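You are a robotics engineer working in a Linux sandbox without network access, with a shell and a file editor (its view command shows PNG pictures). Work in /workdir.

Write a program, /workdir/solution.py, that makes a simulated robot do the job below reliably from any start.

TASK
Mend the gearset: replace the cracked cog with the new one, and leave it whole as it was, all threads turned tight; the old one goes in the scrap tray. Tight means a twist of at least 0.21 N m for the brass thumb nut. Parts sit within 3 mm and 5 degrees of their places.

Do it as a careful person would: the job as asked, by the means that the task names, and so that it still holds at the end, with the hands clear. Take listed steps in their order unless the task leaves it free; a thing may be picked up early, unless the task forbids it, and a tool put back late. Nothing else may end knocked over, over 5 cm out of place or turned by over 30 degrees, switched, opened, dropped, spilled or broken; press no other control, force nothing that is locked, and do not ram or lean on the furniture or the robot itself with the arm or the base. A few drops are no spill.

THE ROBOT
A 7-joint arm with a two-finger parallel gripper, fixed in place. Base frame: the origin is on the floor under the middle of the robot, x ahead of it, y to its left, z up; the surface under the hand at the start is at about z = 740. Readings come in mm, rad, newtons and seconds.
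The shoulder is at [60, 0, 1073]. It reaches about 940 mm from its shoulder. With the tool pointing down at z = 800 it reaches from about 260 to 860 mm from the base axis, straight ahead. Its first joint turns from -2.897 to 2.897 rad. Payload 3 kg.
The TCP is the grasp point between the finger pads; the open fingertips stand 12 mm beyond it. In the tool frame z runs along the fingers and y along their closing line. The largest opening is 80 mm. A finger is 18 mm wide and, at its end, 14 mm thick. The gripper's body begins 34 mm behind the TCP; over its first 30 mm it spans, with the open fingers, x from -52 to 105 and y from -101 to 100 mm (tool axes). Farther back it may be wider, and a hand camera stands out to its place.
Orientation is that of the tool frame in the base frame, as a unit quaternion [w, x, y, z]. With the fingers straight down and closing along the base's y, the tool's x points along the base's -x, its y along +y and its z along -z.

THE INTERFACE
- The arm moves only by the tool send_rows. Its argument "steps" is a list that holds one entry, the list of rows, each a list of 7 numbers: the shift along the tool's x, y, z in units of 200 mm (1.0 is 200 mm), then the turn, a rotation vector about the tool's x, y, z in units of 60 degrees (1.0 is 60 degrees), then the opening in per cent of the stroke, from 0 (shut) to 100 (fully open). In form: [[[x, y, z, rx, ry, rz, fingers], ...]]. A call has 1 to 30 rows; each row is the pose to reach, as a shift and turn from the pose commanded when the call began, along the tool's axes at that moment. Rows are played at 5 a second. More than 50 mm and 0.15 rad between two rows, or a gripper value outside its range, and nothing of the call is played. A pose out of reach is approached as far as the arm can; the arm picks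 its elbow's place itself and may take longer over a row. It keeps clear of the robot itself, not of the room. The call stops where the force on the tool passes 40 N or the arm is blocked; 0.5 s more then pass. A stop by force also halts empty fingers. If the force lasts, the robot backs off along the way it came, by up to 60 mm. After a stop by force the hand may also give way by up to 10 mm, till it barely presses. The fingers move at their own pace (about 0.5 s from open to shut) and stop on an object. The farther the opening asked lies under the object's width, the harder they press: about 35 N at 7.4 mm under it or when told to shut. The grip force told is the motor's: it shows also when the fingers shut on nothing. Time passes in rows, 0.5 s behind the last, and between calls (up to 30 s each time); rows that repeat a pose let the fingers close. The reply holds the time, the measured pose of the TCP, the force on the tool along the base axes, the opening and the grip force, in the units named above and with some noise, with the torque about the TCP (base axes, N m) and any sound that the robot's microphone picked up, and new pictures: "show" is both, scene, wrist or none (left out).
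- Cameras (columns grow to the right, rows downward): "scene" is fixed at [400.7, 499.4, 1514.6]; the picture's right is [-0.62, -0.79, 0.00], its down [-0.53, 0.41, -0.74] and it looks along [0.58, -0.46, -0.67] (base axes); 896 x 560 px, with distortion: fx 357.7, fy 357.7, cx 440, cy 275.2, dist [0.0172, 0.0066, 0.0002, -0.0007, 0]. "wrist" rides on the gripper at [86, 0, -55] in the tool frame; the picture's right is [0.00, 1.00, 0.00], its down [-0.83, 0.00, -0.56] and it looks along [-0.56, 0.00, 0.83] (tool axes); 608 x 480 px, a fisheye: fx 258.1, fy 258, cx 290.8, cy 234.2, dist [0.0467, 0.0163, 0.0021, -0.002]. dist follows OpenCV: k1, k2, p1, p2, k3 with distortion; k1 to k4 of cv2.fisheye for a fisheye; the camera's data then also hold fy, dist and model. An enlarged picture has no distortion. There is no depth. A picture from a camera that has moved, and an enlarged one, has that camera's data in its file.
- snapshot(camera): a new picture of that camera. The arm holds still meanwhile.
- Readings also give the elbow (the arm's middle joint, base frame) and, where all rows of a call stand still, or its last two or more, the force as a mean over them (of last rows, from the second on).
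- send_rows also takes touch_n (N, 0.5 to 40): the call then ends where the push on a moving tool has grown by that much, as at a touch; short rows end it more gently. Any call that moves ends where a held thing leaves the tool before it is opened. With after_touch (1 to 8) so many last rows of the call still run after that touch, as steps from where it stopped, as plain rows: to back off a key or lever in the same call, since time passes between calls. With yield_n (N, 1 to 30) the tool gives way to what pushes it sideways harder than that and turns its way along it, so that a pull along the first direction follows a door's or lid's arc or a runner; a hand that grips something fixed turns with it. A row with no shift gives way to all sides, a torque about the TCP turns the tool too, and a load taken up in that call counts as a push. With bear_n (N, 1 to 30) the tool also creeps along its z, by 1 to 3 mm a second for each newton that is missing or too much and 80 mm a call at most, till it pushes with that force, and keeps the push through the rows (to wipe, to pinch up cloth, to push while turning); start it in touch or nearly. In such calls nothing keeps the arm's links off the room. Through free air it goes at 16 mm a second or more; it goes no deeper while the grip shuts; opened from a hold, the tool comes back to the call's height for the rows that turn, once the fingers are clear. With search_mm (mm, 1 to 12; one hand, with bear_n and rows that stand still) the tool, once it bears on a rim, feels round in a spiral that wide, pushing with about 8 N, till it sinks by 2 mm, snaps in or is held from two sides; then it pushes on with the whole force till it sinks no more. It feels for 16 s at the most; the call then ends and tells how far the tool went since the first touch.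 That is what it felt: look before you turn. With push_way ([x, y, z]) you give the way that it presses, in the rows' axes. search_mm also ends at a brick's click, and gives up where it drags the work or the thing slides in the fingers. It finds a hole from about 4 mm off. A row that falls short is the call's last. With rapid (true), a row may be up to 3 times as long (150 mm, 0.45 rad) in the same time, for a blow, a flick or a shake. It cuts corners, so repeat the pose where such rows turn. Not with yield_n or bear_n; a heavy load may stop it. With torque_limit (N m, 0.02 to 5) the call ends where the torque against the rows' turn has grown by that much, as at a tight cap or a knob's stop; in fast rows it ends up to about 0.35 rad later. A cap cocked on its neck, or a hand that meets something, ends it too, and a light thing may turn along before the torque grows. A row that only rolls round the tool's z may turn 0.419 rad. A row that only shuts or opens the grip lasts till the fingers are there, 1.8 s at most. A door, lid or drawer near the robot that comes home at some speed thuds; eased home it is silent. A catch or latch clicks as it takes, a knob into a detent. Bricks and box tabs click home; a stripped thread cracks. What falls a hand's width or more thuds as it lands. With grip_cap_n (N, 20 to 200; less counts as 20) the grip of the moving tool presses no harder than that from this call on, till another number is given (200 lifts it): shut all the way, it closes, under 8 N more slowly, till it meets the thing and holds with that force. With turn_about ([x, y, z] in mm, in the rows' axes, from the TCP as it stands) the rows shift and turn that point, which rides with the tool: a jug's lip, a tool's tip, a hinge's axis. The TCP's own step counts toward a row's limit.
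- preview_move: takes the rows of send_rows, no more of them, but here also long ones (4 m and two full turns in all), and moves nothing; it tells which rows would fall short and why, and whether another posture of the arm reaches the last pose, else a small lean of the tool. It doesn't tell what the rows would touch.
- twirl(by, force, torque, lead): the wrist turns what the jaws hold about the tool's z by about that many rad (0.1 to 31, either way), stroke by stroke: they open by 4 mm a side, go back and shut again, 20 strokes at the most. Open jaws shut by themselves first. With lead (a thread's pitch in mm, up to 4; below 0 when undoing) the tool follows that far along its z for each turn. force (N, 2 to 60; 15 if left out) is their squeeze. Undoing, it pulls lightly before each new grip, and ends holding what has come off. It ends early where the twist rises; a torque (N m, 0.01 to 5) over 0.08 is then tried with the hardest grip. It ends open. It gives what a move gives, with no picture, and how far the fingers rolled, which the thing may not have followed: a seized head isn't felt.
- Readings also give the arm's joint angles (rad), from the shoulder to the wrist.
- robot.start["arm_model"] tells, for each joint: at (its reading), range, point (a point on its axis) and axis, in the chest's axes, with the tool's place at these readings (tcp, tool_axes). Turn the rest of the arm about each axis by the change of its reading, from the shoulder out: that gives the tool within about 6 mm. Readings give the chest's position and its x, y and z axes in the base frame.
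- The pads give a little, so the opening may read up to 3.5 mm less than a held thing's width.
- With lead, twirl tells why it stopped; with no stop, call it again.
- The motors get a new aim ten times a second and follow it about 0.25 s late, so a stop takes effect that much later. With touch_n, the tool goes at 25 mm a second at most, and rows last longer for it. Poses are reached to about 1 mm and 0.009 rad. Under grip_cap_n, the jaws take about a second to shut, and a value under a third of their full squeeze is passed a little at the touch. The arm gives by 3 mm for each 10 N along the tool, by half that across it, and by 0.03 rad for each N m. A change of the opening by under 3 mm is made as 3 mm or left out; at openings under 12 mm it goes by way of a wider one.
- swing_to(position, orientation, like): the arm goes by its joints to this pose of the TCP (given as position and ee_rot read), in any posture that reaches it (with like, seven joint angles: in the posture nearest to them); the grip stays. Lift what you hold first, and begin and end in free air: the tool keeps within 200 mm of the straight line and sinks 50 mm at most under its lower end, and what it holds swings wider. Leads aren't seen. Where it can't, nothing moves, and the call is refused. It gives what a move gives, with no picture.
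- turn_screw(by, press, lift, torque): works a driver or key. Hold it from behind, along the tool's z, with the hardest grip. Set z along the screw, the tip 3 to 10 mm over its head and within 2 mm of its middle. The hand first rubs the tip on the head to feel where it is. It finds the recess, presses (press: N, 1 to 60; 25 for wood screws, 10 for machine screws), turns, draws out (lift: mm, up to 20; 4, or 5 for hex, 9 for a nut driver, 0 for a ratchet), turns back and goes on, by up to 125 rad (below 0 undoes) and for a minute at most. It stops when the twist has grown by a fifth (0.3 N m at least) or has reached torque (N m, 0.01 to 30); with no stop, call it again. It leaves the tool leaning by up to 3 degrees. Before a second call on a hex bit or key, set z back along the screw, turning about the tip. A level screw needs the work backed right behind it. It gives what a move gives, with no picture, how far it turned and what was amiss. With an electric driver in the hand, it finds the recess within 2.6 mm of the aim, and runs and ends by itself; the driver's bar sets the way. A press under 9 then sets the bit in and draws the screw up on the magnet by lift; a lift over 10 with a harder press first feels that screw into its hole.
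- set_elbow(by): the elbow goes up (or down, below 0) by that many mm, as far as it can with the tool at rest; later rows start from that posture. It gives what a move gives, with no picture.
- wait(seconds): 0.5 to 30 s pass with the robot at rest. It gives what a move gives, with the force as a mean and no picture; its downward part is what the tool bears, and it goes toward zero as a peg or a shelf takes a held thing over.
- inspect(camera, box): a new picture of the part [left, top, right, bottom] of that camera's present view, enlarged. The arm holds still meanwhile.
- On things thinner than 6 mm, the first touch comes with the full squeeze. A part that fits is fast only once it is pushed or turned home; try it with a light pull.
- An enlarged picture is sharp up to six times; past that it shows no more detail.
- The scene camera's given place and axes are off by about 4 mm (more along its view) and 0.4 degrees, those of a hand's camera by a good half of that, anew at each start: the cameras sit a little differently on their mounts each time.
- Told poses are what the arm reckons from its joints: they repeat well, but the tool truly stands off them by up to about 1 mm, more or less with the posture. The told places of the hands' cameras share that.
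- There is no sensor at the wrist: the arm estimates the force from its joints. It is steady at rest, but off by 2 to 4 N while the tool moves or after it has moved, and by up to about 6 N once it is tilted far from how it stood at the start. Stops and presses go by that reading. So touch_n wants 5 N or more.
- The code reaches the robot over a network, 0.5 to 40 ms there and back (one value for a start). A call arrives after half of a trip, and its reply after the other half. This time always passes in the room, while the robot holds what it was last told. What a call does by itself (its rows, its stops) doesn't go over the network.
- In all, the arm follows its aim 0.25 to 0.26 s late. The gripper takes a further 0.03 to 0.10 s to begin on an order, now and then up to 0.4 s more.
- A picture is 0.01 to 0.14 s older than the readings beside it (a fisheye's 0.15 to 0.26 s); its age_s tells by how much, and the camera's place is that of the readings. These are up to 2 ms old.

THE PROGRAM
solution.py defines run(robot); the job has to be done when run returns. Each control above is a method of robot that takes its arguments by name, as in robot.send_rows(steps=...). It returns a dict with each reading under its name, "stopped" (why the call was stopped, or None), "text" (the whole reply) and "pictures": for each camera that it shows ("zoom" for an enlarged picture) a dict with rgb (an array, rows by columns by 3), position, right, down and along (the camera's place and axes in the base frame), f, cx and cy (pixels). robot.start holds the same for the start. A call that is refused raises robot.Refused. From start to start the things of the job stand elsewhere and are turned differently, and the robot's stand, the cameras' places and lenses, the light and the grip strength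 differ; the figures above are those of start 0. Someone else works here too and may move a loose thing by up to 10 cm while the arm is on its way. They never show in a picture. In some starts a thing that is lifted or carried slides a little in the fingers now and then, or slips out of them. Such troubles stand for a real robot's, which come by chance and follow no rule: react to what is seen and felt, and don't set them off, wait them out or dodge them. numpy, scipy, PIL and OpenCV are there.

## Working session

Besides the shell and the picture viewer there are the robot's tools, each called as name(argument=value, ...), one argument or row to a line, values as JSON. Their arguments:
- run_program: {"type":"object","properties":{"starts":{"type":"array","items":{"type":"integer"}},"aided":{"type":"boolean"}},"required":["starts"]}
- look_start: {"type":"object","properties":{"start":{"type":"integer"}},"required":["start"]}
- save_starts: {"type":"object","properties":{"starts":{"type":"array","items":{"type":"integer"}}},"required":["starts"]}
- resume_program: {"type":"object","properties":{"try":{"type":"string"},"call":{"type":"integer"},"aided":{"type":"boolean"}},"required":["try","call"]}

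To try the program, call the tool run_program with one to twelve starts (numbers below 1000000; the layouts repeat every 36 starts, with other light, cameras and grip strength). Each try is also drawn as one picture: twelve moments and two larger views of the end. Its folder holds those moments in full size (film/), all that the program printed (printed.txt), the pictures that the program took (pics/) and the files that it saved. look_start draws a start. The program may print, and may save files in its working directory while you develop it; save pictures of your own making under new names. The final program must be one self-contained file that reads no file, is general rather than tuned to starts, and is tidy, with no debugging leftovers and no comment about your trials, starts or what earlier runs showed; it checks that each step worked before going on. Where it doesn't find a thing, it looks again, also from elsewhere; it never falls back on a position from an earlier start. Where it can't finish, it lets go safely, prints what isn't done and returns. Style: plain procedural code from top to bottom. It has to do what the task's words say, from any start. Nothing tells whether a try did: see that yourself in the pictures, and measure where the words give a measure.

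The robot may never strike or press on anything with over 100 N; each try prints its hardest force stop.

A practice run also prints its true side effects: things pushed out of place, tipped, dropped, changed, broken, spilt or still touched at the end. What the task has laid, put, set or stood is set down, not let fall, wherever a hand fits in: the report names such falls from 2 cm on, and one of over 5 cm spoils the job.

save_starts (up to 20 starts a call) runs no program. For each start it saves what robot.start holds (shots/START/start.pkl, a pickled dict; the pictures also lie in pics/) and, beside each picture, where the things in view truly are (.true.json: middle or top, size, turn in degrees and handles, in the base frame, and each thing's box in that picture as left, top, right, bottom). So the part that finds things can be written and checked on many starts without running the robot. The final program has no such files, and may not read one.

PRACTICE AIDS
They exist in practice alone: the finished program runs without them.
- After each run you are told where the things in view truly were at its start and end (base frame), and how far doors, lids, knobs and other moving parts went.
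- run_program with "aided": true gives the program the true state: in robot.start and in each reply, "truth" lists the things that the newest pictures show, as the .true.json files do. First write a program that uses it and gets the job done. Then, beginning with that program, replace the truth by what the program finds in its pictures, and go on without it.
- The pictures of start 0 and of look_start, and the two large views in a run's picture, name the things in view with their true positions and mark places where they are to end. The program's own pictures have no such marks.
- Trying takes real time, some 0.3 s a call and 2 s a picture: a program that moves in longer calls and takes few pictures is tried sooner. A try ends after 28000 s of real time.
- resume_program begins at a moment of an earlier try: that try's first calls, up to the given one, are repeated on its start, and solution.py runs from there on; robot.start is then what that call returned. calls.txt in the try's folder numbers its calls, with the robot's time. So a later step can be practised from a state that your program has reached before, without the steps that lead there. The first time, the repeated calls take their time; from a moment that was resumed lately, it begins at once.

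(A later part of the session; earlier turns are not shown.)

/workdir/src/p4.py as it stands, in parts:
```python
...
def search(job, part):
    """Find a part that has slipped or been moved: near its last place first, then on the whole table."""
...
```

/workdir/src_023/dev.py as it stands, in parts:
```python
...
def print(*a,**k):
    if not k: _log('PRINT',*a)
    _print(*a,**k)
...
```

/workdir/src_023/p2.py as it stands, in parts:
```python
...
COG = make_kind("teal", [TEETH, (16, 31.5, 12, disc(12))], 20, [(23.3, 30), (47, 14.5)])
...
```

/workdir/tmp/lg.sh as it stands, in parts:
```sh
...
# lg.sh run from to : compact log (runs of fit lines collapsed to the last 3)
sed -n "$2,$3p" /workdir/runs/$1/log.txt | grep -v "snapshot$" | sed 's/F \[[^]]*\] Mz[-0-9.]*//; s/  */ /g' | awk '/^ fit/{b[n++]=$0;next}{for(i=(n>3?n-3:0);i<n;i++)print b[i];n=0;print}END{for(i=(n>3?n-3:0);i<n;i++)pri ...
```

run_program(
  starts=[44,52,2,4,5,6,7,11,12,13,14,15],
  aided=true,
)

```text
start 44: the program ran to its end; ended at 984 s after 245 calls; force stops 0; side effects: none; picture: runs/024_start44/film.png
truly, at the start (base frame, mm): ring gear middle [608.0, 332.0, 762.0], turned 135.0 degrees; sun gear middle [608.0, 332.0, 792.0], turned 135.0 degrees; cog middle [831.0, 192.0, 756.0], turned -45.0 degrees; cog middle [566.0, 344.0, 770.0], turned 165.0 degrees; cog middle [620.0, 290.0, 770.0], turned -75.0 degrees; clear guard middle [608.0, 332.0, 801.0], turned 135.0 degrees; brass thumb nut middle [682.0, 259.0, 803.0], turned 135.0 degrees; brass thumb nut middle [535.0, 406.0, 803.0], turned 135.0 degrees; red hand knob middle [608.0, 332.0, 823.0], turned 135.0 degrees; cracked cog middle [639.0, 363.0, 770.0], turned 45.0 degrees; scrap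 tray top [288.0, 429.0, 744.0], turned 98.0 degrees; scrap tray middle [288.0, 429.0, 755.0], turned 98.0 degrees; leaflet middle [455.0, 134.0, 873.0], turned 137.0 degrees
truly, at the end (base frame, mm): ring gear middle [608.0, 332.0, 762.0], turned 135.0 degrees; sun gear middle [609.0, 332.0, 792.0], turned 134.0 degrees; cog middle [639.0, 363.0, 770.0], turned -115.0 degrees; cog middle [566.0, 344.0, 770.0], turned 165.0 degrees; cog middle [620.0, 290.0, 770.0], turned -75.0 degrees; clear guard middle [608.0, 333.0, 801.0], turned 135.0 degrees; brass thumb nut middle [682.0, 259.0, 803.0], turned -155.0 degrees; brass thumb nut middle [535.0, 406.0, 803.0], turned 81.0 degrees; red hand knob middle [609.0, 332.0, 823.0], turned 64.0 degrees; cracked cog middle [284.0, 428.0, 760.0], turned 122.0 degrees; scrap tray top [288.0, 429.0, 744.0], turned 98.0 degrees; leaflet middle [455.0, 134.0, 873.0], turned 137.0 degrees; scrap tray middle [288.0, 429.0, 755.0], turned 98.0 degrees
The gearset is mended and the cracked cog is in the scrap tray.
calls 245 sim 983.7

start 52: the program ran to its end; ended at 1020 s after 250 calls; force stops 0; side effects: none; picture: runs/024_start52/film.png
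truly, at the start (base frame, mm): ring gear middle [295.0, 665.0, 762.0], turned -180.0 degrees; sun gear middle [295.0, 665.0, 792.0], turned -180.0 degrees; cog middle [562.0, 548.0, 756.0], turned 18.0 degrees; cog middle [257.0, 643.0, 770.0], turned -150.0 degrees; cog middle [333.0, 643.0, 770.0], turned -30.0 degrees; clear guard middle [295.0, 665.0, 801.0], turned 180.0 degrees; brass thumb nut middle [399.0, 665.0, 803.0], turned -180.0 degrees; brass thumb nut middle [191.0, 665.0, 803.0], turned -180.0 degrees; red hand knob middle [295.0, 665.0, 823.0], turned -180.0 degrees; cracked cog middle [295.0, 709.0, 770.0], turned 90.0 degrees; scrap tray top [65.0, 637.0, 744.0], turned -148.0 degrees; leaflet middle [286.0, 436.0, 873.0], turned -179.0 degrees; scrap tray middle [65.0, 637.0, 755.0], turned -148.0 degrees
truly, at the end (base frame, mm): ring gear middle [295.0, 665.0, 762.0], turned -180.0 degrees; sun gear middle [295.0, 665.0, 792.0], turned 179.0 degrees; cog middle [295.0, 709.0, 770.0], turned 132.0 degrees; cog middle [257.0, 643.0, 770.0], turned -150.0 degrees; cog middle [333.0, 643.0, 770.0], turned -30.0 degrees; clear guard middle [294.0, 665.0, 801.0], turned -180.0 degrees; brass thumb nut middle [399.0, 665.0, 803.0], turned -141.0 degrees; brass thumb nut middle [191.0, 665.0, 803.0], turned 62.0 degrees; red hand knob middle [295.0, 665.0, 823.0], turned 180.0 degrees; cracked cog middle [65.0, 637.0, 760.0], turned 121.0 degrees; scrap tray top [65.0, 637.0, 744.0], turned -148.0 degrees; leaflet middle [286.0, 436.0, 873.0], turned -179.0 degrees; scrap tray middle [65.0, 637.0, 755.0], turned -148.0 degrees
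The gearset is mended and the cracked cog is in the scrap tray.
calls 250 sim 1020.4

start 2: the program ran to its end; ended at 1009 s after 258 calls; force stops 0; side effects: none; picture: runs/024_start2/film.png
truly, at the start (base frame, mm): ring gear middle [685.0, 245.0, 762.0], turned -90.0 degrees; sun gear middle [685.0, 245.0, 792.0], turned -90.0 degrees; cog middle [524.0, 409.0, 756.0], turned -149.0 degrees; cog middle [707.0, 207.0, 770.0], turned -60.0 degrees; cog middle [707.0, 283.0, 770.0], turned 60.0 degrees; clear guard middle [685.0, 245.0, 801.0], turned -90.0 degrees; brass thumb nut middle [685.0, 349.0, 803.0], turned -90.0 degrees; brass thumb nut middle [685.0, 141.0, 803.0], turned -90.0 degrees; red hand knob middle [685.0, 245.0, 823.0], turned -90.0 degrees; cracked cog middle [641.0, 245.0, 770.0], turned -180.0 degrees; scrap tray top [741.0, 10.0, 744.0], turned -84.0 degrees
truly, at the end (base frame, mm): ring gear middle [685.0, 245.0, 762.0], turned -90.0 degrees; sun gear middle [685.0, 245.0, 792.0], turned -90.0 degrees; cog middle [641.0, 245.0, 770.0], turned -140.0 degrees; cog middle [707.0, 207.0, 770.0], turned -60.0 degrees; cog middle [707.0, 283.0, 770.0], turned 60.0 degrees; clear guard middle [685.0, 246.0, 801.0], turned -89.0 degrees; brass thumb nut middle [685.0, 349.0, 803.0], turned -50.0 degrees; brass thumb nut middle [685.0, 141.0, 803.0], turned -21.0 degrees; red hand knob middle [685.0, 245.0, 823.0], turned -91.0 degrees; cracked cog middle [743.0, 10.0, 760.0], turned 150.0 degrees; scrap tray top [741.0, 10.0, 744.0], turned -84.0 degrees; leaflet middle [920.0, 244.0, 873.0], turned -91.0 degrees; scrap tray middle [741.0, 10.0, 755.0], turned -84.0 degrees
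Again: the nut left the fingers.
The gearset is mended and the cracked cog is in the scrap tray.
calls 258 sim 1008.7

start 4: the program ran to its end; ended at 980 s after 234 calls; force stops 0; side effects: none; picture: runs/024_start4/film.png
truly, at the start (base frame, mm): ring gear middle [635.0, 145.0, 762.0], turned -90.0 degrees; sun gear middle [635.0, 145.0, 792.0], turned -90.0 degrees; cog middle [472.0, 273.0, 756.0], turned -14.0 degrees; cog middle [657.0, 107.0, 770.0], turned -60.0 degrees; cog middle [657.0, 183.0, 770.0], turned 60.0 degrees; clear guard middle [635.0, 145.0, 801.0], turned -90.0 degrees; brass thumb nut middle [635.0, 249.0, 803.0], turned -90.0 degrees; brass thumb nut middle [635.0, 41.0, 803.0], turned -90.0 degrees; red hand knob middle [635.0, 145.0, 823.0], turned -90.0 degrees; cracked cog middle [591.0, 145.0, 770.0], turned 180.0 degrees; scrap tray top [678.0, -203.0, 744.0], turned -110.0 degrees
truly, at the end (base frame, mm): ring gear middle [635.0, 145.0, 762.0], turned -90.0 degrees; sun gear middle [635.0, 145.0, 792.0], turned -91.0 degrees; cog middle [591.0, 145.0, 770.0], turned -1.0 degrees; cog middle [657.0, 107.0, 770.0], turned -60.0 degrees; cog middle [657.0, 183.0, 770.0], turned 60.0 degrees; clear guard middle [636.0, 145.0, 801.0], turned -90.0 degrees; brass thumb nut middle [635.0, 249.0, 803.0], turned -55.0 degrees; brass thumb nut middle [635.0, 41.0, 803.0], turned -24.0 degrees; red hand knob middle [635.0, 145.0, 823.0], turned -91.0 degrees; cracked cog middle [680.0, -203.0, 760.0], turned 142.0 degrees; scrap tray top [678.0, -203.0, 744.0], turned -110.0 degrees; leaflet middle [860.0, 182.0, 873.0], turned -97.0 degrees; scrap tray middle [678.0, -203.0, 755.0], turned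 -110.0 degrees
The gearset is mended and the cracked cog is in the scrap tray.
calls 234 sim 980.4

start 5: the program ran to its end; ended at 1011 s after 234 calls; force stops 0; side effects: none; picture: runs/024_start5/film.png
truly, at the start (base frame, mm): ring gear middle [417.0, 622.0, 762.0], turned -45.0 degrees; sun gear middle [417.0, 622.0, 792.0], turned -45.0 degrees; cog middle [150.0, 731.0, 756.0], turned 68.0 degrees; cog middle [460.0, 611.0, 770.0], turned -15.0 degrees; cog middle [406.0, 665.0, 770.0], turned 105.0 degrees; clear guard middle [417.0, 622.0, 801.0], turned -45.0 degrees; brass thumb nut middle [344.0, 696.0, 803.0], turned -45.0 degrees; brass thumb nut middle [491.0, 549.0, 803.0], turned -45.0 degrees; red hand knob middle [417.0, 622.0, 823.0], turned -45.0 degrees; cracked cog middle [386.0, 591.0, 770.0], turned -135.0 degrees; scrap tray top [554.0, 441.0, 744.0], turned -69.0 degrees; scrap tray middle [554.0, 441.0, 755.0], turned -69.0 degrees
truly, at the end (base frame, mm): ring gear middle [417.0, 622.0, 762.0], turned -45.0 degrees; sun gear middle [417.0, 623.0, 792.0], turned -46.0 degrees; cog middle [386.0, 591.0, 770.0], turned 104.0 degrees; cog middle [406.0, 665.0, 770.0], turned 105.0 degrees; clear guard middle [418.0, 623.0, 801.0], turned -45.0 degrees; brass thumb nut middle [344.0, 696.0, 803.0], turned -41.0 degrees; brass thumb nut middle [491.0, 549.0, 803.0], turned -4.0 degrees; red hand knob middle [417.0, 623.0, 823.0], turned -45.0 degrees; cracked cog middle [554.0, 442.0, 760.0], turned 172.0 degrees; scrap tray top [554.0, 441.0, 744.0], turned -69.0 degrees; leaflet middle [590.0, 790.0, 873.0], turned -45.0 degrees; scrap tray middle [554.0, 441.0, 755.0], turned -69.0 degrees
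The gearset is mended and the cracked cog is in the scrap tray.
calls 234 sim 1011.0

start 6: the program ran to its end; ended at 1044 s after 272 calls; force stops 0; side effects: none; picture: runs/024_start6/film.png
truly, at the start (base frame, mm): ring gear middle [685.0, 95.0, 762.0], turned -90.0 degrees; sun gear middle [685.0, 95.0, 792.0], turned -90.0 degrees; cog middle [703.0, 403.0, 756.0], turned 15.0 degrees; cog middle [707.0, 57.0, 770.0], turned -60.0 degrees; cog middle [707.0, 133.0, 770.0], turned 60.0 degrees; clear guard middle [685.0, 95.0, 801.0], turned -90.0 degrees; brass thumb nut middle [685.0, 199.0, 803.0], turned -90.0 degrees; brass thumb nut middle [685.0, -9.0, 803.0], turned -90.0 degrees; red hand knob middle [685.0, 95.0, 823.0], turned -90.0 degrees; cracked cog middle [641.0, 95.0, 770.0], turned 180.0 degrees; scrap tray top [771.0, -197.0, 744.0], turned -116.0 degrees
truly, at the end (base frame, mm): ring gear middle [684.0, 95.0, 762.0], turned -90.0 degrees; sun gear middle [685.0, 94.0, 792.0], turned -92.0 degrees; cog middle [641.0, 95.0, 770.0], turned 43.0 degrees; cog middle [707.0, 133.0, 770.0], turned 64.0 degrees; clear guard middle [685.0, 94.0, 801.0], turned -90.0 degrees; brass thumb nut middle [685.0, 199.0, 803.0], turned -83.0 degrees; brass thumb nut middle [685.0, -9.0, 803.0], turned 160.0 degrees; red hand knob middle [685.0, 94.0, 823.0], turned -89.0 degrees; cracked cog middle [771.0, -200.0, 760.0], turned 140.0 degrees; scrap tray top [771.0, -197.0, 744.0], turned -116.0 degrees; leaflet middle [940.0, 131.0, 873.0], turned -89.0 degrees; scrap tray middle [771.0, -197.0, 755.0], turned -116.0 degrees
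Again: the new cog does not go down to its seat.
The gearset is mended and the cracked cog is in the scrap tray.
calls 272 sim 1044.4

start 7: the program ran to its end; ended at 1090 s after 261 calls; force stops 0; side effects: none; picture: runs/024_start7/film.png
truly, at the start (base frame, mm): ring gear middle [685.0, 95.0, 762.0], turned -90.0 degrees; sun gear middle [685.0, 95.0, 792.0], turned -90.0 degrees; cog middle [767.0, 324.0, 756.0], turned -6.0 degrees; cog middle [707.0, 57.0, 770.0], turned -60.0 degrees; cog middle [707.0, 133.0, 770.0], turned 60.0 degrees; clear guard middle [685.0, 95.0, 801.0], turned -90.0 degrees; brass thumb nut middle [685.0, 199.0, 803.0], turned -90.0 degrees; brass thumb nut middle [685.0, -9.0, 803.0], turned -90.0 degrees; red hand knob middle [685.0, 95.0, 823.0], turned -90.0 degrees; cracked cog middle [641.0, 95.0, 770.0], turned -180.0 degrees; scrap tray top [661.0, -194.0, 744.0], turned -52.0 degrees; scrap tray middle [661.0, -194.0, 755.0], turned -52.0 degrees
truly, at the end (base frame, mm): ring gear middle [685.0, 95.0, 762.0], turned -90.0 degrees; sun gear middle [685.0, 95.0, 792.0], turned -90.0 degrees; cog middle [641.0, 95.0, 770.0], turned 141.0 degrees; cog middle [707.0, 133.0, 770.0], turned 60.0 degrees; clear guard middle [686.0, 95.0, 801.0], turned -90.0 degrees; brass thumb nut middle [685.0, 199.0, 803.0], turned 128.0 degrees; brass thumb nut middle [685.0, -9.0, 803.0], turned 36.0 degrees; red hand knob middle [685.0, 95.0, 823.0], turned -91.0 degrees; cracked cog middle [661.0, -194.0, 760.0], turned 93.0 degrees; scrap tray top [661.0, -194.0, 744.0], turned -52.0 degrees; leaflet middle [923.0, 149.0, 873.0], turned -93.0 degrees; scrap tray middle [661.0, -194.0, 755.0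], turned -52.0 degrees
Again: the new cog left the fingers.
The gearset is mended and the cracked cog is in the scrap tray.
calls 261 sim 1090.3

start 11: the program ran to its end; ended at 1001 s after 249 calls; force stops 0; side effects: none; picture: runs/024_start11/film.png
truly, at the start (base frame, mm): ring gear middle [685.0, 195.0, 762.0], turned -90.0 degrees; sun gear middle [685.0, 195.0, 792.0], turned -90.0 degrees; cog middle [509.0, 288.0, 756.0], turned 179.0 degrees; cog middle [707.0, 157.0, 770.0], turned -60.0 degrees; cog middle [707.0, 233.0, 770.0], turned 60.0 degrees; clear guard middle [685.0, 195.0, 801.0], turned -90.0 degrees; brass thumb nut middle [685.0, 299.0, 803.0], turned -90.0 degrees; brass thumb nut middle [685.0, 91.0, 803.0], turned -90.0 degrees; red hand knob middle [685.0, 195.0, 823.0], turned -90.0 degrees; cracked cog middle [641.0, 195.0, 770.0], turned -180.0 degrees; scrap tray top [676.0, -65.0, 744.0], turned -64.0 degrees
truly, at the end (base frame, mm): ring gear middle [685.0, 195.0, 762.0], turned -90.0 degrees; sun gear middle [685.0, 195.0, 792.0], turned -91.0 degrees; cog middle [641.0, 195.0, 770.0], turned -179.0 degrees; cog middle [707.0, 157.0, 770.0], turned -60.0 degrees; cog middle [707.0, 233.0, 770.0], turned 60.0 degrees; clear guard middle [685.0, 195.0, 801.0], turned -90.0 degrees; brass thumb nut middle [685.0, 299.0, 803.0], turned -23.0 degrees; brass thumb nut middle [685.0, 91.0, 803.0], turned -55.0 degrees; red hand knob middle [685.0, 195.0, 823.0], turned -91.0 degrees; cracked cog middle [676.0, -65.0, 760.0], turned -174.0 degrees; scrap tray top [676.0, -65.0, 744.0], turned -64.0 degrees; leaflet middle [898.0, 285.0, 873.0], turned -92.0 degrees; scrap tray middle [676.0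, -65.0, 755.0], turned -64.0 degrees
The gearset is mended and the cracked cog is in the scrap tray.
calls 249 sim 1000.7

start 12: the program ran to its end; ended at 1076 s after 295 calls; force stops 0; side effects: none; picture: runs/024_start12/film.png
truly, at the start (base frame, mm): ring gear middle [417.0, 622.0, 762.0], turned -45.0 degrees; sun gear middle [417.0, 622.0, 792.0], turned -45.0 degrees; cog middle [179.0, 697.0, 756.0], turned 25.0 degrees; cog middle [460.0, 611.0, 770.0], turned -15.0 degrees; cog middle [406.0, 665.0, 770.0], turned 105.0 degrees; clear guard middle [417.0, 622.0, 801.0], turned -45.0 degrees; brass thumb nut middle [344.0, 696.0, 803.0], turned -45.0 degrees; brass thumb nut middle [491.0, 549.0, 803.0], turned -45.0 degrees; red hand knob middle [417.0, 622.0, 823.0], turned -45.0 degrees; cracked cog middle [386.0, 591.0, 770.0], turned -135.0 degrees; scrap tray top [728.0, 437.0, 744.0], turned -78.0 degrees
truly, at the end (base frame, mm): ring gear middle [417.0, 622.0, 762.0], turned -45.0 degrees; sun gear middle [417.0, 623.0, 792.0], turned -45.0 degrees; cog middle [386.0, 592.0, 770.0], turned 26.0 degrees; cog middle [406.0, 665.0, 770.0], turned 106.0 degrees; clear guard middle [417.0, 623.0, 801.0], turned -45.0 degrees; brass thumb nut middle [344.0, 696.0, 803.0], turned -41.0 degrees; brass thumb nut middle [491.0, 549.0, 803.0], turned 53.0 degrees; red hand knob middle [417.0, 623.0, 823.0], turned -46.0 degrees; cracked cog middle [728.0, 437.0, 760.0], turned -118.0 degrees; scrap tray top [728.0, 437.0, 744.0], turned -78.0 degrees; leaflet middle [560.0, 781.0, 873.0], turned -45.0 degrees; scrap tray middle [728.0, 437.0, 755.0], turned -78.0 degrees
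Again: the guard left the fingers.
Again: the guard left the fingers.
The gearset is mended and the cracked cog is in the scrap tray.
calls 295 sim 1076.0

start 13: the program ran to its end; ended at 955 s after 231 calls; force stops 0; side effects: none; picture: runs/024_start13/film.png
truly, at the start (base frame, mm): ring gear middle [635.0, 145.0, 762.0], turned -90.0 degrees; sun gear middle [635.0, 145.0, 792.0], turned -90.0 degrees; cog middle [645.0, 339.0, 756.0], turned -123.0 degrees; cog middle [657.0, 107.0, 770.0], turned -60.0 degrees; cog middle [657.0, 183.0, 770.0], turned 60.0 degrees; clear guard middle [635.0, 145.0, 801.0], turned -90.0 degrees; brass thumb nut middle [635.0, 249.0, 803.0], turned -90.0 degrees; brass thumb nut middle [635.0, 41.0, 803.0], turned -90.0 degrees; red hand knob middle [635.0, 145.0, 823.0], turned -90.0 degrees; cracked cog middle [591.0, 145.0, 770.0], turned -180.0 degrees; scrap tray top [666.0, -165.0, 744.0], turned -90.0 degrees
truly, at the end (base frame, mm): ring gear middle [635.0, 145.0, 762.0], turned -90.0 degrees; sun gear middle [635.0, 145.0, 792.0], turned -91.0 degrees; cog middle [591.0, 145.0, 770.0], turned -99.0 degrees; cog middle [657.0, 107.0, 770.0], turned -60.0 degrees; cog middle [657.0, 183.0, 770.0], turned 60.0 degrees; clear guard middle [635.0, 145.0, 801.0], turned -90.0 degrees; brass thumb nut middle [635.0, 249.0, 803.0], turned -25.0 degrees; brass thumb nut middle [635.0, 41.0, 803.0], turned -21.0 degrees; red hand knob middle [635.0, 145.0, 823.0], turned -90.0 degrees; cracked cog middle [667.0, -165.0, 760.0], turned 160.0 degrees; scrap tray top [666.0, -165.0, 744.0], turned -90.0 degrees; leaflet middle [855.0, 141.0, 873.0], turned -93.0 degrees; scrap tray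 middle [666.0, -165.0, 755.0], turned -90.0 degrees
The gearset is mended and the cracked cog is in the scrap tray.
calls 231 sim 954.5

start 14: the program ran to its end; ended at 986 s after 243 calls; force stops 0; side effects: none; picture: runs/024_start14/film.png
truly, at the start (base frame, mm): ring gear middle [453.0, 587.0, 762.0], turned -45.0 degrees; sun gear middle [453.0, 587.0, 792.0], turned -45.0 degrees; cog middle [271.0, 767.0, 756.0], turned -47.0 degrees; cog middle [495.0, 576.0, 770.0], turned -15.0 degrees; cog middle [441.0, 629.0, 770.0], turned 105.0 degrees; clear guard middle [453.0, 587.0, 801.0], turned -45.0 degrees; brass thumb nut middle [379.0, 660.0, 803.0], turned -45.0 degrees; brass thumb nut middle [526.0, 513.0, 803.0], turned -45.0 degrees; red hand knob middle [453.0, 587.0, 823.0], turned -45.0 degrees; cracked cog middle [421.0, 556.0, 770.0], turned -135.0 degrees; scrap tray top [720.0, 413.0, 744.0], turned -23.0 degrees
truly, at the end (base frame, mm): ring gear middle [453.0, 587.0, 762.0], turned -45.0 degrees; sun gear middle [453.0, 587.0, 792.0], turned -46.0 degrees; cog middle [422.0, 556.0, 770.0], turned -53.0 degrees; cog middle [441.0, 629.0, 770.0], turned 105.0 degrees; clear guard middle [453.0, 587.0, 801.0], turned -46.0 degrees; brass thumb nut middle [379.0, 660.0, 803.0], turned -13.0 degrees; brass thumb nut middle [526.0, 513.0, 803.0], turned -7.0 degrees; red hand knob middle [453.0, 587.0, 823.0], turned -45.0 degrees; leaflet middle [544.0, 798.0, 873.0], turned -45.0 degrees; scrap tray middle [720.0, 413.0, 755.0], turned -23.0 degrees
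The gearset is mended and the cracked cog is in the scrap tray.
calls 243 sim 986.3

start 15: the program ran to its end; ended at 1116 s after 309 calls; force stops 0; side effects: none; picture: runs/024_start15/film.png
truly, at the start (base frame, mm): ring gear middle [685.0, 245.0, 762.0], turned -90.0 degrees; sun gear middle [685.0, 245.0, 792.0], turned -90.0 degrees; cog middle [486.0, 536.0, 756.0], turned -101.0 degrees; cog middle [707.0, 207.0, 770.0], turned -60.0 degrees; cog middle [707.0, 283.0, 770.0], turned 60.0 degrees; clear guard middle [685.0, 245.0, 801.0], turned -90.0 degrees; brass thumb nut middle [685.0, 349.0, 803.0], turned -90.0 degrees; brass thumb nut middle [685.0, 141.0, 803.0], turned -90.0 degrees; red hand knob middle [685.0, 245.0, 823.0], turned -90.0 degrees; cracked cog middle [641.0, 245.0, 770.0], turned 180.0 degrees; scrap tray top [881.0, -59.0, 744.0], turned -75.0 degrees
truly, at the end (base frame, mm): ring gear middle [685.0, 245.0, 762.0], turned -90.0 degrees; sun gear middle [685.0, 245.0, 792.0], turned -90.0 degrees; cog middle [641.0, 245.0, 770.0], turned -100.0 degrees; cog middle [707.0, 207.0, 770.0], turned -60.0 degrees; cog middle [707.0, 283.0, 770.0], turned 60.0 degrees; clear guard middle [685.0, 245.0, 801.0], turned -90.0 degrees; brass thumb nut middle [685.0, 349.0, 803.0], turned -82.0 degrees; brass thumb nut middle [685.0, 141.0, 803.0], turned -29.0 degrees; red hand knob middle [685.0, 245.0, 823.0], turned -90.0 degrees; leaflet middle [897.0, 319.0, 873.0], turned -93.0 degrees
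Again: the knob left the fingers.
Again: the guard left the fingers.
Again: the nut left the fingers.
The gearset is mended and the cracked cog is in the scrap tray.
calls 309 sim 1116.2
```

```bash
cd /workdir; cp -r src src_024; for s in 44 52; do grep -o "^#[0-9]* t[0-9]* [a-z_>]*\|dev\[[^]]*\] arm[-0-9/]*" runs/024_start$s/log.txt | tail -n +3 | paste - - | awk '{split($NF,a,"[m/]"); print a[2], $0}' | sort -n | head -4; grep -c set_elbow runs/024_start$s/log.txt; done; grep -B1 -A1 set_elbow runs/024_start52/log.txt | sed 's/F \[[^]]*\]//; s/  */ /g' | cut -c1-170 | head -12; n=$(grep -n "PRINT Again" runs/024_start6/log.txt | cut -d: -f1); sed -n "$((n-32)),$((n+1))p" runs/024_start6/log.txt | grep -v "snapshot$" | sed 's/dev\[[^]]*\]//; s/arm[0-9]*\/[0-9]*//; s/  */ /g' | cut -c1-190
```

```text
22 #61 t264 set_down>lower	dev[20.0, 49.0] arm22/32
22 #62 t266 let_go>set_fingers	dev[20.0, 49.0] arm22/32
28 #118 t519 set_down>lower	dev[22.0, 36.0] arm28/35
28 #119 t520 let_go>set_fingers	dev[22.0, 35.0] arm28/34
8
32 #90 t505 hover_over>travel	dev[59.0, 120.0] arm32/66
34 #148 t600 reach_for>travel	dev[53.0, 109.0] arm34/66
35 #96 t512 let_go>set_fingers	dev[41.0, 67.0] arm35/65
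37 #95 t511 set_down>lower	dev[41.0, 66.0] arm37/67
7
#55 t261 hover_over>travel 19 [ 93.9 782.8 789.6 0. -0.1 222.7] Mz0.21 w27.9 g37 dev[20.0, 61.0] arm64/86 
#56 t262 hover_over>travel set_elbow {'by': 200} [ 93.4 783.1 790.2 0. -0.1 222.8] Mz0.29 w27.9 g38 dev[7.0, 23.0] arm84/86 
#58 snapshot
--
#90 t505 hover_over>travel 9 [-90.2 447.5 795. 0.2 -0. 258. ] Mz0.09 w37.8 g38 dev[59.0, 120.0] arm32/66 
#91 t506 hover_over>travel set_elbow {'by': 200} [-90.8 447.3 795.4 0.1 -0.1 258.1] Mz0.16 w37.8 g37 dev[34.0, 59.0] arm43/67 
#93 snapshot
--
#100 t519 view_of_cogs>travel 15 [266.8 581.7 875.9 0.2 0.1 250.3] Mz0.03 w51.7 dev[19.0, 48.0] arm80/82 
#101 t520 view_of_cogs>travel set_elbow {'by': 200} [266.3 582. 876. 0.2 0.1 250.3] Mz0.04 w51.7 dev[8.0, 19.0] arm80/82 
#103 snapshot
--
#113 t529 set_down>let_go 3 [ 770.9 -198.8 824.6 -0.2 0.2 125. ] F [-1.6 -0.4 -1.1] Mz-0.07 w37.7 
 fit COG x1 [ 766.7 -193.6 744. ] tilt0/0 yaw-32.0 a=0.84 0.5s err[-4.3 6.4 0. ] dyaw8.0 tilt0
#116 t535 reach_for>travel 19 [706.5 402.3 820.8 -0.1 0.2 129.7] F [-0.8 0.2 -1.3] Mz0.03 w37.7 
 fit COG x1 [702.5 402.9 740. ] tilt0/0 yaw-94.2 a=0.88 0.8s err[-0.5 -0.1 0. ] dyaw-9.2 tilt0
#119 t538 take>reach_for 2 [702.3 403. 800.2 0. -0. 125.5] F [ 0. -0.4 0.9] Mz-0.03 w37.7 
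#120 t541 reach_for>lower 13 {'touch_n': 7} [702. 402.6 769.4 0. -0. 126.1] F [-0.9 0.9 1.1] Mz-0.06 w37.7 
#121 t542 hold>set_fingers 1 [702.1 402.6 769.7 0. -0. 126.1] F [-1.1 0.4 0.8] Mz-0.10 w22.7 g39 
#122 t543 take>lift 4 [702.1 402.9 789.5 0.1 0.1 126.1] F [-2.1 0.3 -1.9] Mz-0.15 w22.7 g39 
#123 t548 hover_over>travel 20 [641.3 93.3 829.8 0. -0. 150.2] F [1.2 0. 0.6] Mz0.01 w22.7 g38 
 fit COG/held x1 [ 0. -0. 30.4] tilt180/0 yaw41.3 a=0.89 0.5s err[-0.7 0.4 -0.4] dyaw6.9 tilt0 TRUE[ 0.8 -0. 14. ]
#126 t550 put_on>bring_to 2 [641.1 93.9 820. 0. -0. 151. ] F [-0.3 0.1 0.4] Mz0.03 w22.7 g39 
#127 t553 bring_to>lower 16 {'touch_n': 7} [640.6 94.5 799.5 0.2 -0.2 151. ] F [-0.6 -0.2 1.7] Mz0.01 w22.7 g38 stopped in row 11: the force on the tool changed by as much as was asked; the 
#128 t557 put_on>work_down 20 {'bear_n': 7} [640.6 94.3 797.7 -0. -0.6 151.3] F [-2.8 0.9 7.1] Mz-0.07 w22.7 g39 
#129 t558 work_down>lower 7 {'touch_n': 8} [640.6 94.3 797.6 0. -0.4 151.5] F [-1.9 1. 3.6] Mz0.13 w22.7 g39 stopped in row 3: the force on the tool changed by as much as was asked; the comm
 fit COG/held x1 [ 0. 0. 30.6] tilt180/2 yaw38.6 a=0.86 0.3s err[-0.1 0.3 -0.9] dyaw6.8 tilt0 TRUE[ 0.3 0.2 13.7]
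#132 t564 put_on>work_down 20 {'bear_n': 7} [641.5 93.9 796. -0.4 -0.2 151.3] F [-3.3 -0.7 7.3] Mz-0.01 w23.0 g39 
#133 t565 work_down>lower 7 {'touch_n': 8} [641.6 94. 795.9 -0.5 -0.1 151.3] F [-0.8 -0.3 0.7] Mz0.02 w23.0 g39 stopped in row 3: the force on the tool changed by as much as was asked; the c
 fit COG/held x1 [ 0. 0. 29.] tilt180/16 yaw31.0 a=0.90 0.5s err[ 0.7 -0.2 -1. ] dyaw6.3 tilt1 TRUE[-0.7 0.1 12. ]
#136 t576 put_on>work_down 3 {'bear_n': 8, 'search_mm': 4} [641.3 93.7 794.4 0.4 -0.4 154.2] F [-0.3 0.2 1.2] Mz0.07 w22.8 g39 stopped in row 3: it sank and bears again, or is held from two 
#137 t577 work_down>lower 7 {'touch_n': 8} [641.3 93.7 794.3 0.3 -0.5 154.1] F [-1. 0.3 1.4] Mz0.04 w22.8 g39 stopped in row 3: the force on the tool changed by as much as was asked; the com
 fit COG/held x1 [ 0. 0. 29.4] tilt180/-141 yaw34.3 a=0.89 0.4s err[ 0.4 -0.2 -1. ] dyaw6.6 tilt0 TRUE[-0.4 -0. 12.4]
#140 t582 put_on>work_down 20 {'bear_n': 7} [641.4 93.6 793.7 0.6 -0.4 153.3] F [-3.1 1.6 8.4] Mz-0.15 w22.9 g39 
#141 t584 work_down>lower 6 {'touch_n': 8} [641.6 93.4 788.8 0.6 -0.3 153.5] F [ 0.3 1.8 -2.3] Mz0.07 w22.9 g39 stopped in row 5: the force on the tool changed by as much as was asked; the c
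 fit COG/held x1 [ 0. 0. 29.3] tilt180/31 yaw33.1 a=0.87 0.4s err[ 0.7 -0.5 -0.5] dyaw6.5 tilt1 TRUE[-0.8 -0.1 12.8]
#144 t588 work_down>lift 9 [642.1 94.5 840.4 0.4 -0.2 153.7] F [ 1.2 0. -1.4] Mz-0.02 w22.7 g39 
PRINT Again: the new cog does not go down to its seat.
#145 t589 back_off 3 [641.4 94.1 875.8 0.3 -0.2 153.7] F [-0.6 -0.5 -2. ] Mz-0.10 w22.7 g39 
```

```bash
cd /workdir; cat > tmp/s1.py <<'EOF'
import re,glob,sys
for d in sorted(glob.glob('/workdir/runs/02[134]_*')+sum([glob.glob(f'/workdir/runs/{a}_*') for a in sys.argv[1:]],[])):
    L=open(d+'/log.txt').read().split('\n')
    w=lambda x:(x+20)%20-10
    ph=[w(float(re.search(r'dyaw([-\d.]+)',l).group(1))) for i,l in enumerate(L) if 'fit COG x1' in l and ' 754. ' in l and 'dyaw' in l][:3]
    for i,l in enumerate(L):
        if 'put_on>bring_to' in l and 'COG/held' in L[i-1] and 'dyaw' in L[i-1]:
            t=[x for x in L[:i] if 'fit COG x1' in x and ' 740. ' in x][-1]
            g=lambda x:round(w(float(re.search(r'dyaw([-\d.]+)',x).group(1))),1)
            z=lambda x:re.search(r'\[ *[-\d.]+ +[-\d.]+ +([\d.]+)',x).group(1)
            n=0
            for x in L[i+2:]:
                if 'work_down' in x and 'bear' in x: n+=1
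                if 'let_go' in x or 'PRINT' in x: break
            print(d[-11:],'phase',[round(p,1) for p in ph],'table',g(t),'held',g(L[i-1]),'hang',z(L[i-1]),re.search(r'err\[[^]]*\]',L[i-1]).group(0),'z',z(L[i+1]),'rocks',n)
EOF
python3 tmp/s1.py
```

```text
021_start10 phase [-0.1, -0.3, 0.8] table -0.5 held -2.0 hang 30.5 err[-0.8  0.3 -0.6] z 784.1 rocks 0
021_start17 phase [-0.1, 0.1, 1.0] table 0.5 held -0.7 hang 30.8 err[-0.3  0.5  0.6] z 784.7 rocks 0
021_start18 phase [0.1, 0.2, 1.1] table -0.1 held -0.3 hang 30.8 err[-1.5  0.4 -1.4] z 783.5 rocks 0
021_start26 phase [0.1] table 0.4 held -1.4 hang 30.7 err[-1.9 -0.3 -0.9] z 784. rocks 0
023_start10 phase [-0.1, -0.2, 0.2] table -0.6 held -1.0 hang 31.1 err[-1.5  0.  -1.4] z 784. rocks 0
023_start16 phase [-0.1, -0.1, -0.2] table -0.4 held 0.6 hang 30.2 err[-0.8  0.6 -0.6] z 783.8 rocks 0
023_start17 phase [0.0, 0.3, 0.9] table -0.2 held 1.3 hang 30.6 err[-0.9 -0.3 -1.2] z 783.7 rocks 0
023_start28 phase [-0.2, 0.0, 0.5] table 0.2 held -1.9 hang 30.8 err[ 0.5  0.1 -0. ] z 784.3 rocks 0
/023_start3 phase [-0.1, 0.0, -0.2] table -0.2 held -2.3 hang 35.8 err[ 0.8 -0.9 -0.9] z 789. rocks 0
/023_start8 phase [0.2, 0.0, -0.2] table 0.1 held 0.4 hang 32.8 err[-0.2 -1.  -0.1] z 786.9 rocks 0
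024_start11 phase [-0.1, 0.2, 0.1] table -0.2 held -1.0 hang 31.1 err[-0.2 -0.2 -1.1] z 784.4 rocks 0
024_start12 phase [-0.4, 0.5, -0.2] table -0.6 held -0.5 hang 31.4 err[ 1.1 -0.6 -0.6] z 784.5 rocks 0Traceback (most recent call last):
  File "/workdir/tmp/s1.py", line 8, in <module>
    t=[x for x in L[:i] if 'fit COG x1' in x and ' 740. ' in x][-1]
      ~~~~~~~~~~~~~~~~~~~~~~~~~~~~~~~~~~~~~~~~~~~~~~~~~~~~~~~~~^^^^
IndexError: list index out of range
```

```bash
cd /workdir; sed -i "s/t=\[x for x in L\[:i\] if 'fit COG x1' in x and ' 740. ' in x\]\[-1\]/t=[x for x in L[:i] if 'fit COG x1' in x and re.search(r' 740\\\\. ?\\\\]',x)][-1]/; s/ and ' 754. ' in l/ and re.search(r' 754\\\\. ?\\\\]',l)/" tmp/s1.py; python3 tmp/s1.py | grep 024
```

```text
024_start11 phase [-0.1, 0.2, 0.1] table -0.2 held -1.0 hang 31.1 err[-0.2 -0.2 -1.1] z 784.4 rocks 0
024_start12 phase [-0.4, 0.5, -0.2] table -0.6 held -0.5 hang 31.4 err[ 1.1 -0.6 -0.6] z 784.5 rocks 0
024_start13 phase [0.2, 0.2, 0.2] table -0.1 held -0.9 hang 29.8 err[-0.2 -0.6  0.2] z 783.9 rocks 0
024_start14 phase [0.1, 0.3, 0.1] table 0.0 held -1.2 hang 30.7 err[-0.3 -0.5 -0.7] z 783.4 rocks 0
024_start15 phase [0.1, 0.2, 0.3] table 0.2 held 0.7 hang 30.6 err[ 0.4 -0.8 -0.2] z 784. rocks 0
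/024_start2 phase [-0.1, 0.4, -0.1] table 0.0 held 1.0 hang 30. err[-0.6  0.8 -0.4] z 783.7 rocks 0
/024_start4 phase [-0.1, 0.0, 0.4] table -0.1 held 0.8 hang 30.6 err[ 0.8  0.3 -0.6] z 783.7 rocks 0
024_start44 phase [-0.1, 0.2, -0.2] table 0.0 held -1.4 hang 31.3 err[ 0.1  1.6 -1.6] z 783.6 rocks 0
/024_start5 phase [-0.1, 0.0, 0.4] table -0.5 held 0.6 hang 31.6 err[ 0.2 -0.1 -1.4] z 784.3 rocks 0
024_start52 phase [0.1, 0.2, -0.1] table -0.1 held -2.5 hang 31.3 err[ 0.2 -0.7 -0.3] z 784.5 rocks 0
/024_start6 phase [-0.4, 0.1, 0.2] table 0.8 held -3.1 hang 30.4 err[-0.7  0.4 -0.4] z 799.5 rocks 4
/024_start6 phase [-0.4, 0.1, 0.2] table 0.2 held -3.6 hang 31.7 err[-0.2 -0.2 -1.1] z 799.6 rocks 1
/024_start7 phase [0.0, 0.0, 0.2] table -0.3 held -1.2 hang 30.4 err[-0.9  0.7 -0.2] z 783.8 rocks 0
```

```bash
cd /workdir; grep -H "work_down.*bear_n\|press_on_knob.*bear_n" runs/02[134]_*/log.txt runs/015_*/log.txt | grep -v "024_start6" | sed 's/dev\[[^]]*\]//; s/arm[0-9]*\/[0-9]*//; s/F \[[^]]*\]//; s/  */ /g; s/runs\///; s/\/log.txt//' | grep -v "heard: snap" | cut -c1-200; echo; grep -h "bring_to>lower" runs/02[34]_*/log.txt | sed -E 's/.*\[ *[-0-9.]+ +[-0-9.]+ +([0-9.]+) .*\] F.* w([0-9]+).*/\2 \1/' | sort -n | awk '{a[$1]=a[$1]" "$2} END{for(k in a) print k":"a[k]}'
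```

```text
021_start10:#412 t1803 press_on_knob>work_down 3 {'bear_n': 8, 'search_mm': 4} [454.2 655.9 828.5 0.8 0.4 -8.9] Mz-0.30 w50.2 g42 stopped in row 3: it sank and bears again, or is held from two sides; 
023_start16:#246 t1360 screw_on>work_down 3 {'bear_n': 8, 'search_mm': 4} [398. 666.1 816.5 -0.2 0.2 137.1] Mz0.01 w28.1 g34 
024_start12:#254 t880 screw_on>work_down 3 {'bear_n': 8, 'search_mm': 4} [491.3 547.8 816.4 -0.2 0.5 154.6] Mz0.03 w28.0 g36 stopped in row 3: it sank and bears again, or is held from two sides; the c
024_start2:#144 t566 put_on>work_down 20 {'bear_n': 7} [685. 246. 813.9 0.1 0.3 179.3] Mz-0.27 w37.8 g40 
024_start4:#160 t604 screw_on>work_down 3 {'bear_n': 8, 'search_mm': 4} [635.4 249. 817.1 -0.2 0.2 129.6] Mz-0.06 w28.1 g44 stopped in row 3: it sank and bears again, or is held from two sides; the co
015_start1:#120 t553 put_on>work_down 20 {'bear_n': 8} [640.1 145.2 796.8 -0. -0.1 162.3] Mz0.11 w22.3 
015_start8:#138 t598 put_on>work_down 20 {'bear_n': 8} [608.2 332.3 813.6 0.5 0.2 223.7] Mz-0.41 w37.6 
015_start9:#154 t757 screw_on>work_down 20 {'bear_n': 8} [421. 620. 816.5 -0.1 0.1 5.3] Mz-0.07 w28.1 

22: 783.4 783.6 783.7 783.8 783.8 783.9 784. 784. 784.3 784.4 784.5 784.5 786.9 789. 799.5 799.6
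23: 783.7 783.7 784.3
27: 816.4 817.1 817.3 817.6
28: 816.1 816.4 816.4 816.5 816.7 816.7 816.8 816.8 816.8 816.9 816.9 817. 817. 817. 817. 817.1 817.1 817.1 817.2 817.3 817.3 817.4 817.4 817.5 817.5 817.6 817.7 817.7 817.7 819.9 820. 820.1
37: 808.8 809.2 809.3 809.4 809.5 809.6 809.6 809.7 809.8 809.9 809.9 809.9 809.9 810.3 810.5 810.7 814. 833.2
49: 829.6
50: 828.3 828.6 828.7 829. 829. 829.1 829.2 829.2 829.2 829.2 829.3 829.6 829.7 829.8 829.8 829.9 830.2
```

```bash
cd /workdir; f(){ sed 's/dev\[[^]]*\]//; s/arm[0-9]*\/[0-9]*//; s/Mz[-0-9.]*//; s/  */ /g' | grep -v "snapshot$" | cut -c1-175; }; grep -B12 -A10 "^#144 " runs/024_start2/log.txt | f; echo; grep -l "bring_to>lower.* 833.2 " runs/02[34]_*/log.txt; grep -h -B6 -A3 "bring_to>lower.* 833.2 " runs/02[34]_*/log.txt | f
```

```text
 fit GUARD x1 [428.7 238.6 740. ] tilt0/0 yaw-87.2 a=0.94 0.3s err[-0.3 0.6 0.5] dyaw-0.2 tilt0
 ears -87.19 -> -87.16 True
#135 t547 take>reach_for 2 [429. 238.1 790. 0.2 0.5 182.9] F [0.4 1.8 0.4] w53.8 
#136 t550 reach_for>lower 13 {'touch_n': 7} [429. 239.2 759.9 -0.2 -0.1 183. ] F [0.6 0.9 0.9] w53.8 
#137 t551 hold>set_fingers 1 [428.9 239.1 759.9 -0.1 -0.1 183. ] F [-0.3 1. 1.2] w37.8 g40 
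#138 t552 take>lift 4 [428.4 238.5 780. -0.2 -0.1 183. ] F [ 0. 0.6 -1. ] w37.8 g41 
#139 t556 hover_over>travel 17 [684.6 245. 866.9 0. -0.3 180.2] F [-1.3 0.8 -0.3] w37.8 g40 
 fit GUARD/held x1 [-0.3 -0. 20.2] tilt180/46 yaw90.1 a=0.93 0.2s err[0.3 0.1 0.2] dyaw0.1 tilt0 TRUE[-0.6 0.1 8.9]
#142 t558 put_on>bring_to 2 [685.2 246.3 855.2 -0.1 0.2 180.2] F [-0.4 0.8 -0.7] w37.8 g40 
#143 t561 bring_to>lower 20 {'touch_n': 7} [685.5 246.4 833.2 -0.1 0.2 180.2] F [ 0. 1.7 -0.1] w37.8 g40 stopped in row 11: the force on the tool changed by as much as was ask
#144 t566 put_on>work_down 20 {'bear_n': 7} [685. 246. 813.9 0.1 0.3 179.3] F [0.6 0.9 0. ] w37.8 g40 
#145 t567 work_down>lower 4 {'touch_n': 8} [685. 246.2 810.2 0.1 0.1 179.5] F [-0.3 0.6 2.1] w37.8 g40 stopped in row 4: the force on the tool changed by as much as was asked;
#146 t568 let_go>set_fingers 1 [685.1 246.2 810.2 0.1 0.1 180. ] F [0.1 0.7 1.2] w51.8 
#147 t569 put_on>let_go 3 [685.3 246.5 860.3 0. 0.1 180. ] F [-0.2 1. 1.4] w51.8 
 fit GUARD x1 [684.6 246.4 788.7] tilt0/0 yaw-90.0 a=0.94 0.3s err[-0.4 0.4 -0.8] dyaw-1.0 tilt0
#150 t573 reach_for>travel 10 [619.3 462.8 804.5 -0. 0.1 184.2] F [-0.2 1.3 1.9] w44.8 
 fit NUT x1 [619.3 463. 740. ] tilt0/0 yaw-65.5 a=0.98 0.7s err[-0.7 1. 0. ] dyaw0.5 tilt0
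#153 t576 take>reach_for 2 [619.8 463. 783.9 0. -0.2 184.6] F [0. 1.1 1.2] w44.8 
#154 t578 reach_for>lower 12 {'touch_n': 7} [618.6 463.9 754.2 0. -0.2 184.6] F [-0.4 0.4 1.3] w44.8 

runs/024_start2/log.txt
#137 t551 hold>set_fingers 1 [428.9 239.1 759.9 -0.1 -0.1 183. ] F [-0.3 1. 1.2] w37.8 g40 
#138 t552 take>lift 4 [428.4 238.5 780. -0.2 -0.1 183. ] F [ 0. 0.6 -1. ] w37.8 g41 
#139 t556 hover_over>travel 17 [684.6 245. 866.9 0. -0.3 180.2] F [-1.3 0.8 -0.3] w37.8 g40 
 fit GUARD/held x1 [-0.3 -0. 20.2] tilt180/46 yaw90.1 a=0.93 0.2s err[0.3 0.1 0.2] dyaw0.1 tilt0 TRUE[-0.6 0.1 8.9]
#142 t558 put_on>bring_to 2 [685.2 246.3 855.2 -0.1 0.2 180.2] F [-0.4 0.8 -0.7] w37.8 g40 
#143 t561 bring_to>lower 20 {'touch_n': 7} [685.5 246.4 833.2 -0.1 0.2 180.2] F [ 0. 1.7 -0.1] w37.8 g40 stopped in row 11: the force on the tool changed by as much as was ask
#144 t566 put_on>work_down 20 {'bear_n': 7} [685. 246. 813.9 0.1 0.3 179.3] F [0.6 0.9 0. ] w37.8 g40 
#145 t567 work_down>lower 4 {'touch_n': 8} [685. 246.2 810.2 0.1 0.1 179.5] F [-0.3 0.6 2.1] w37.8 g40 stopped in row 4: the force on the tool changed by as much as was asked;
#146 t568 let_go>set_fingers 1 [685.1 246.2 810.2 0.1 0.1 180. ] F [0.1 0.7 1.2] w51.8 
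```

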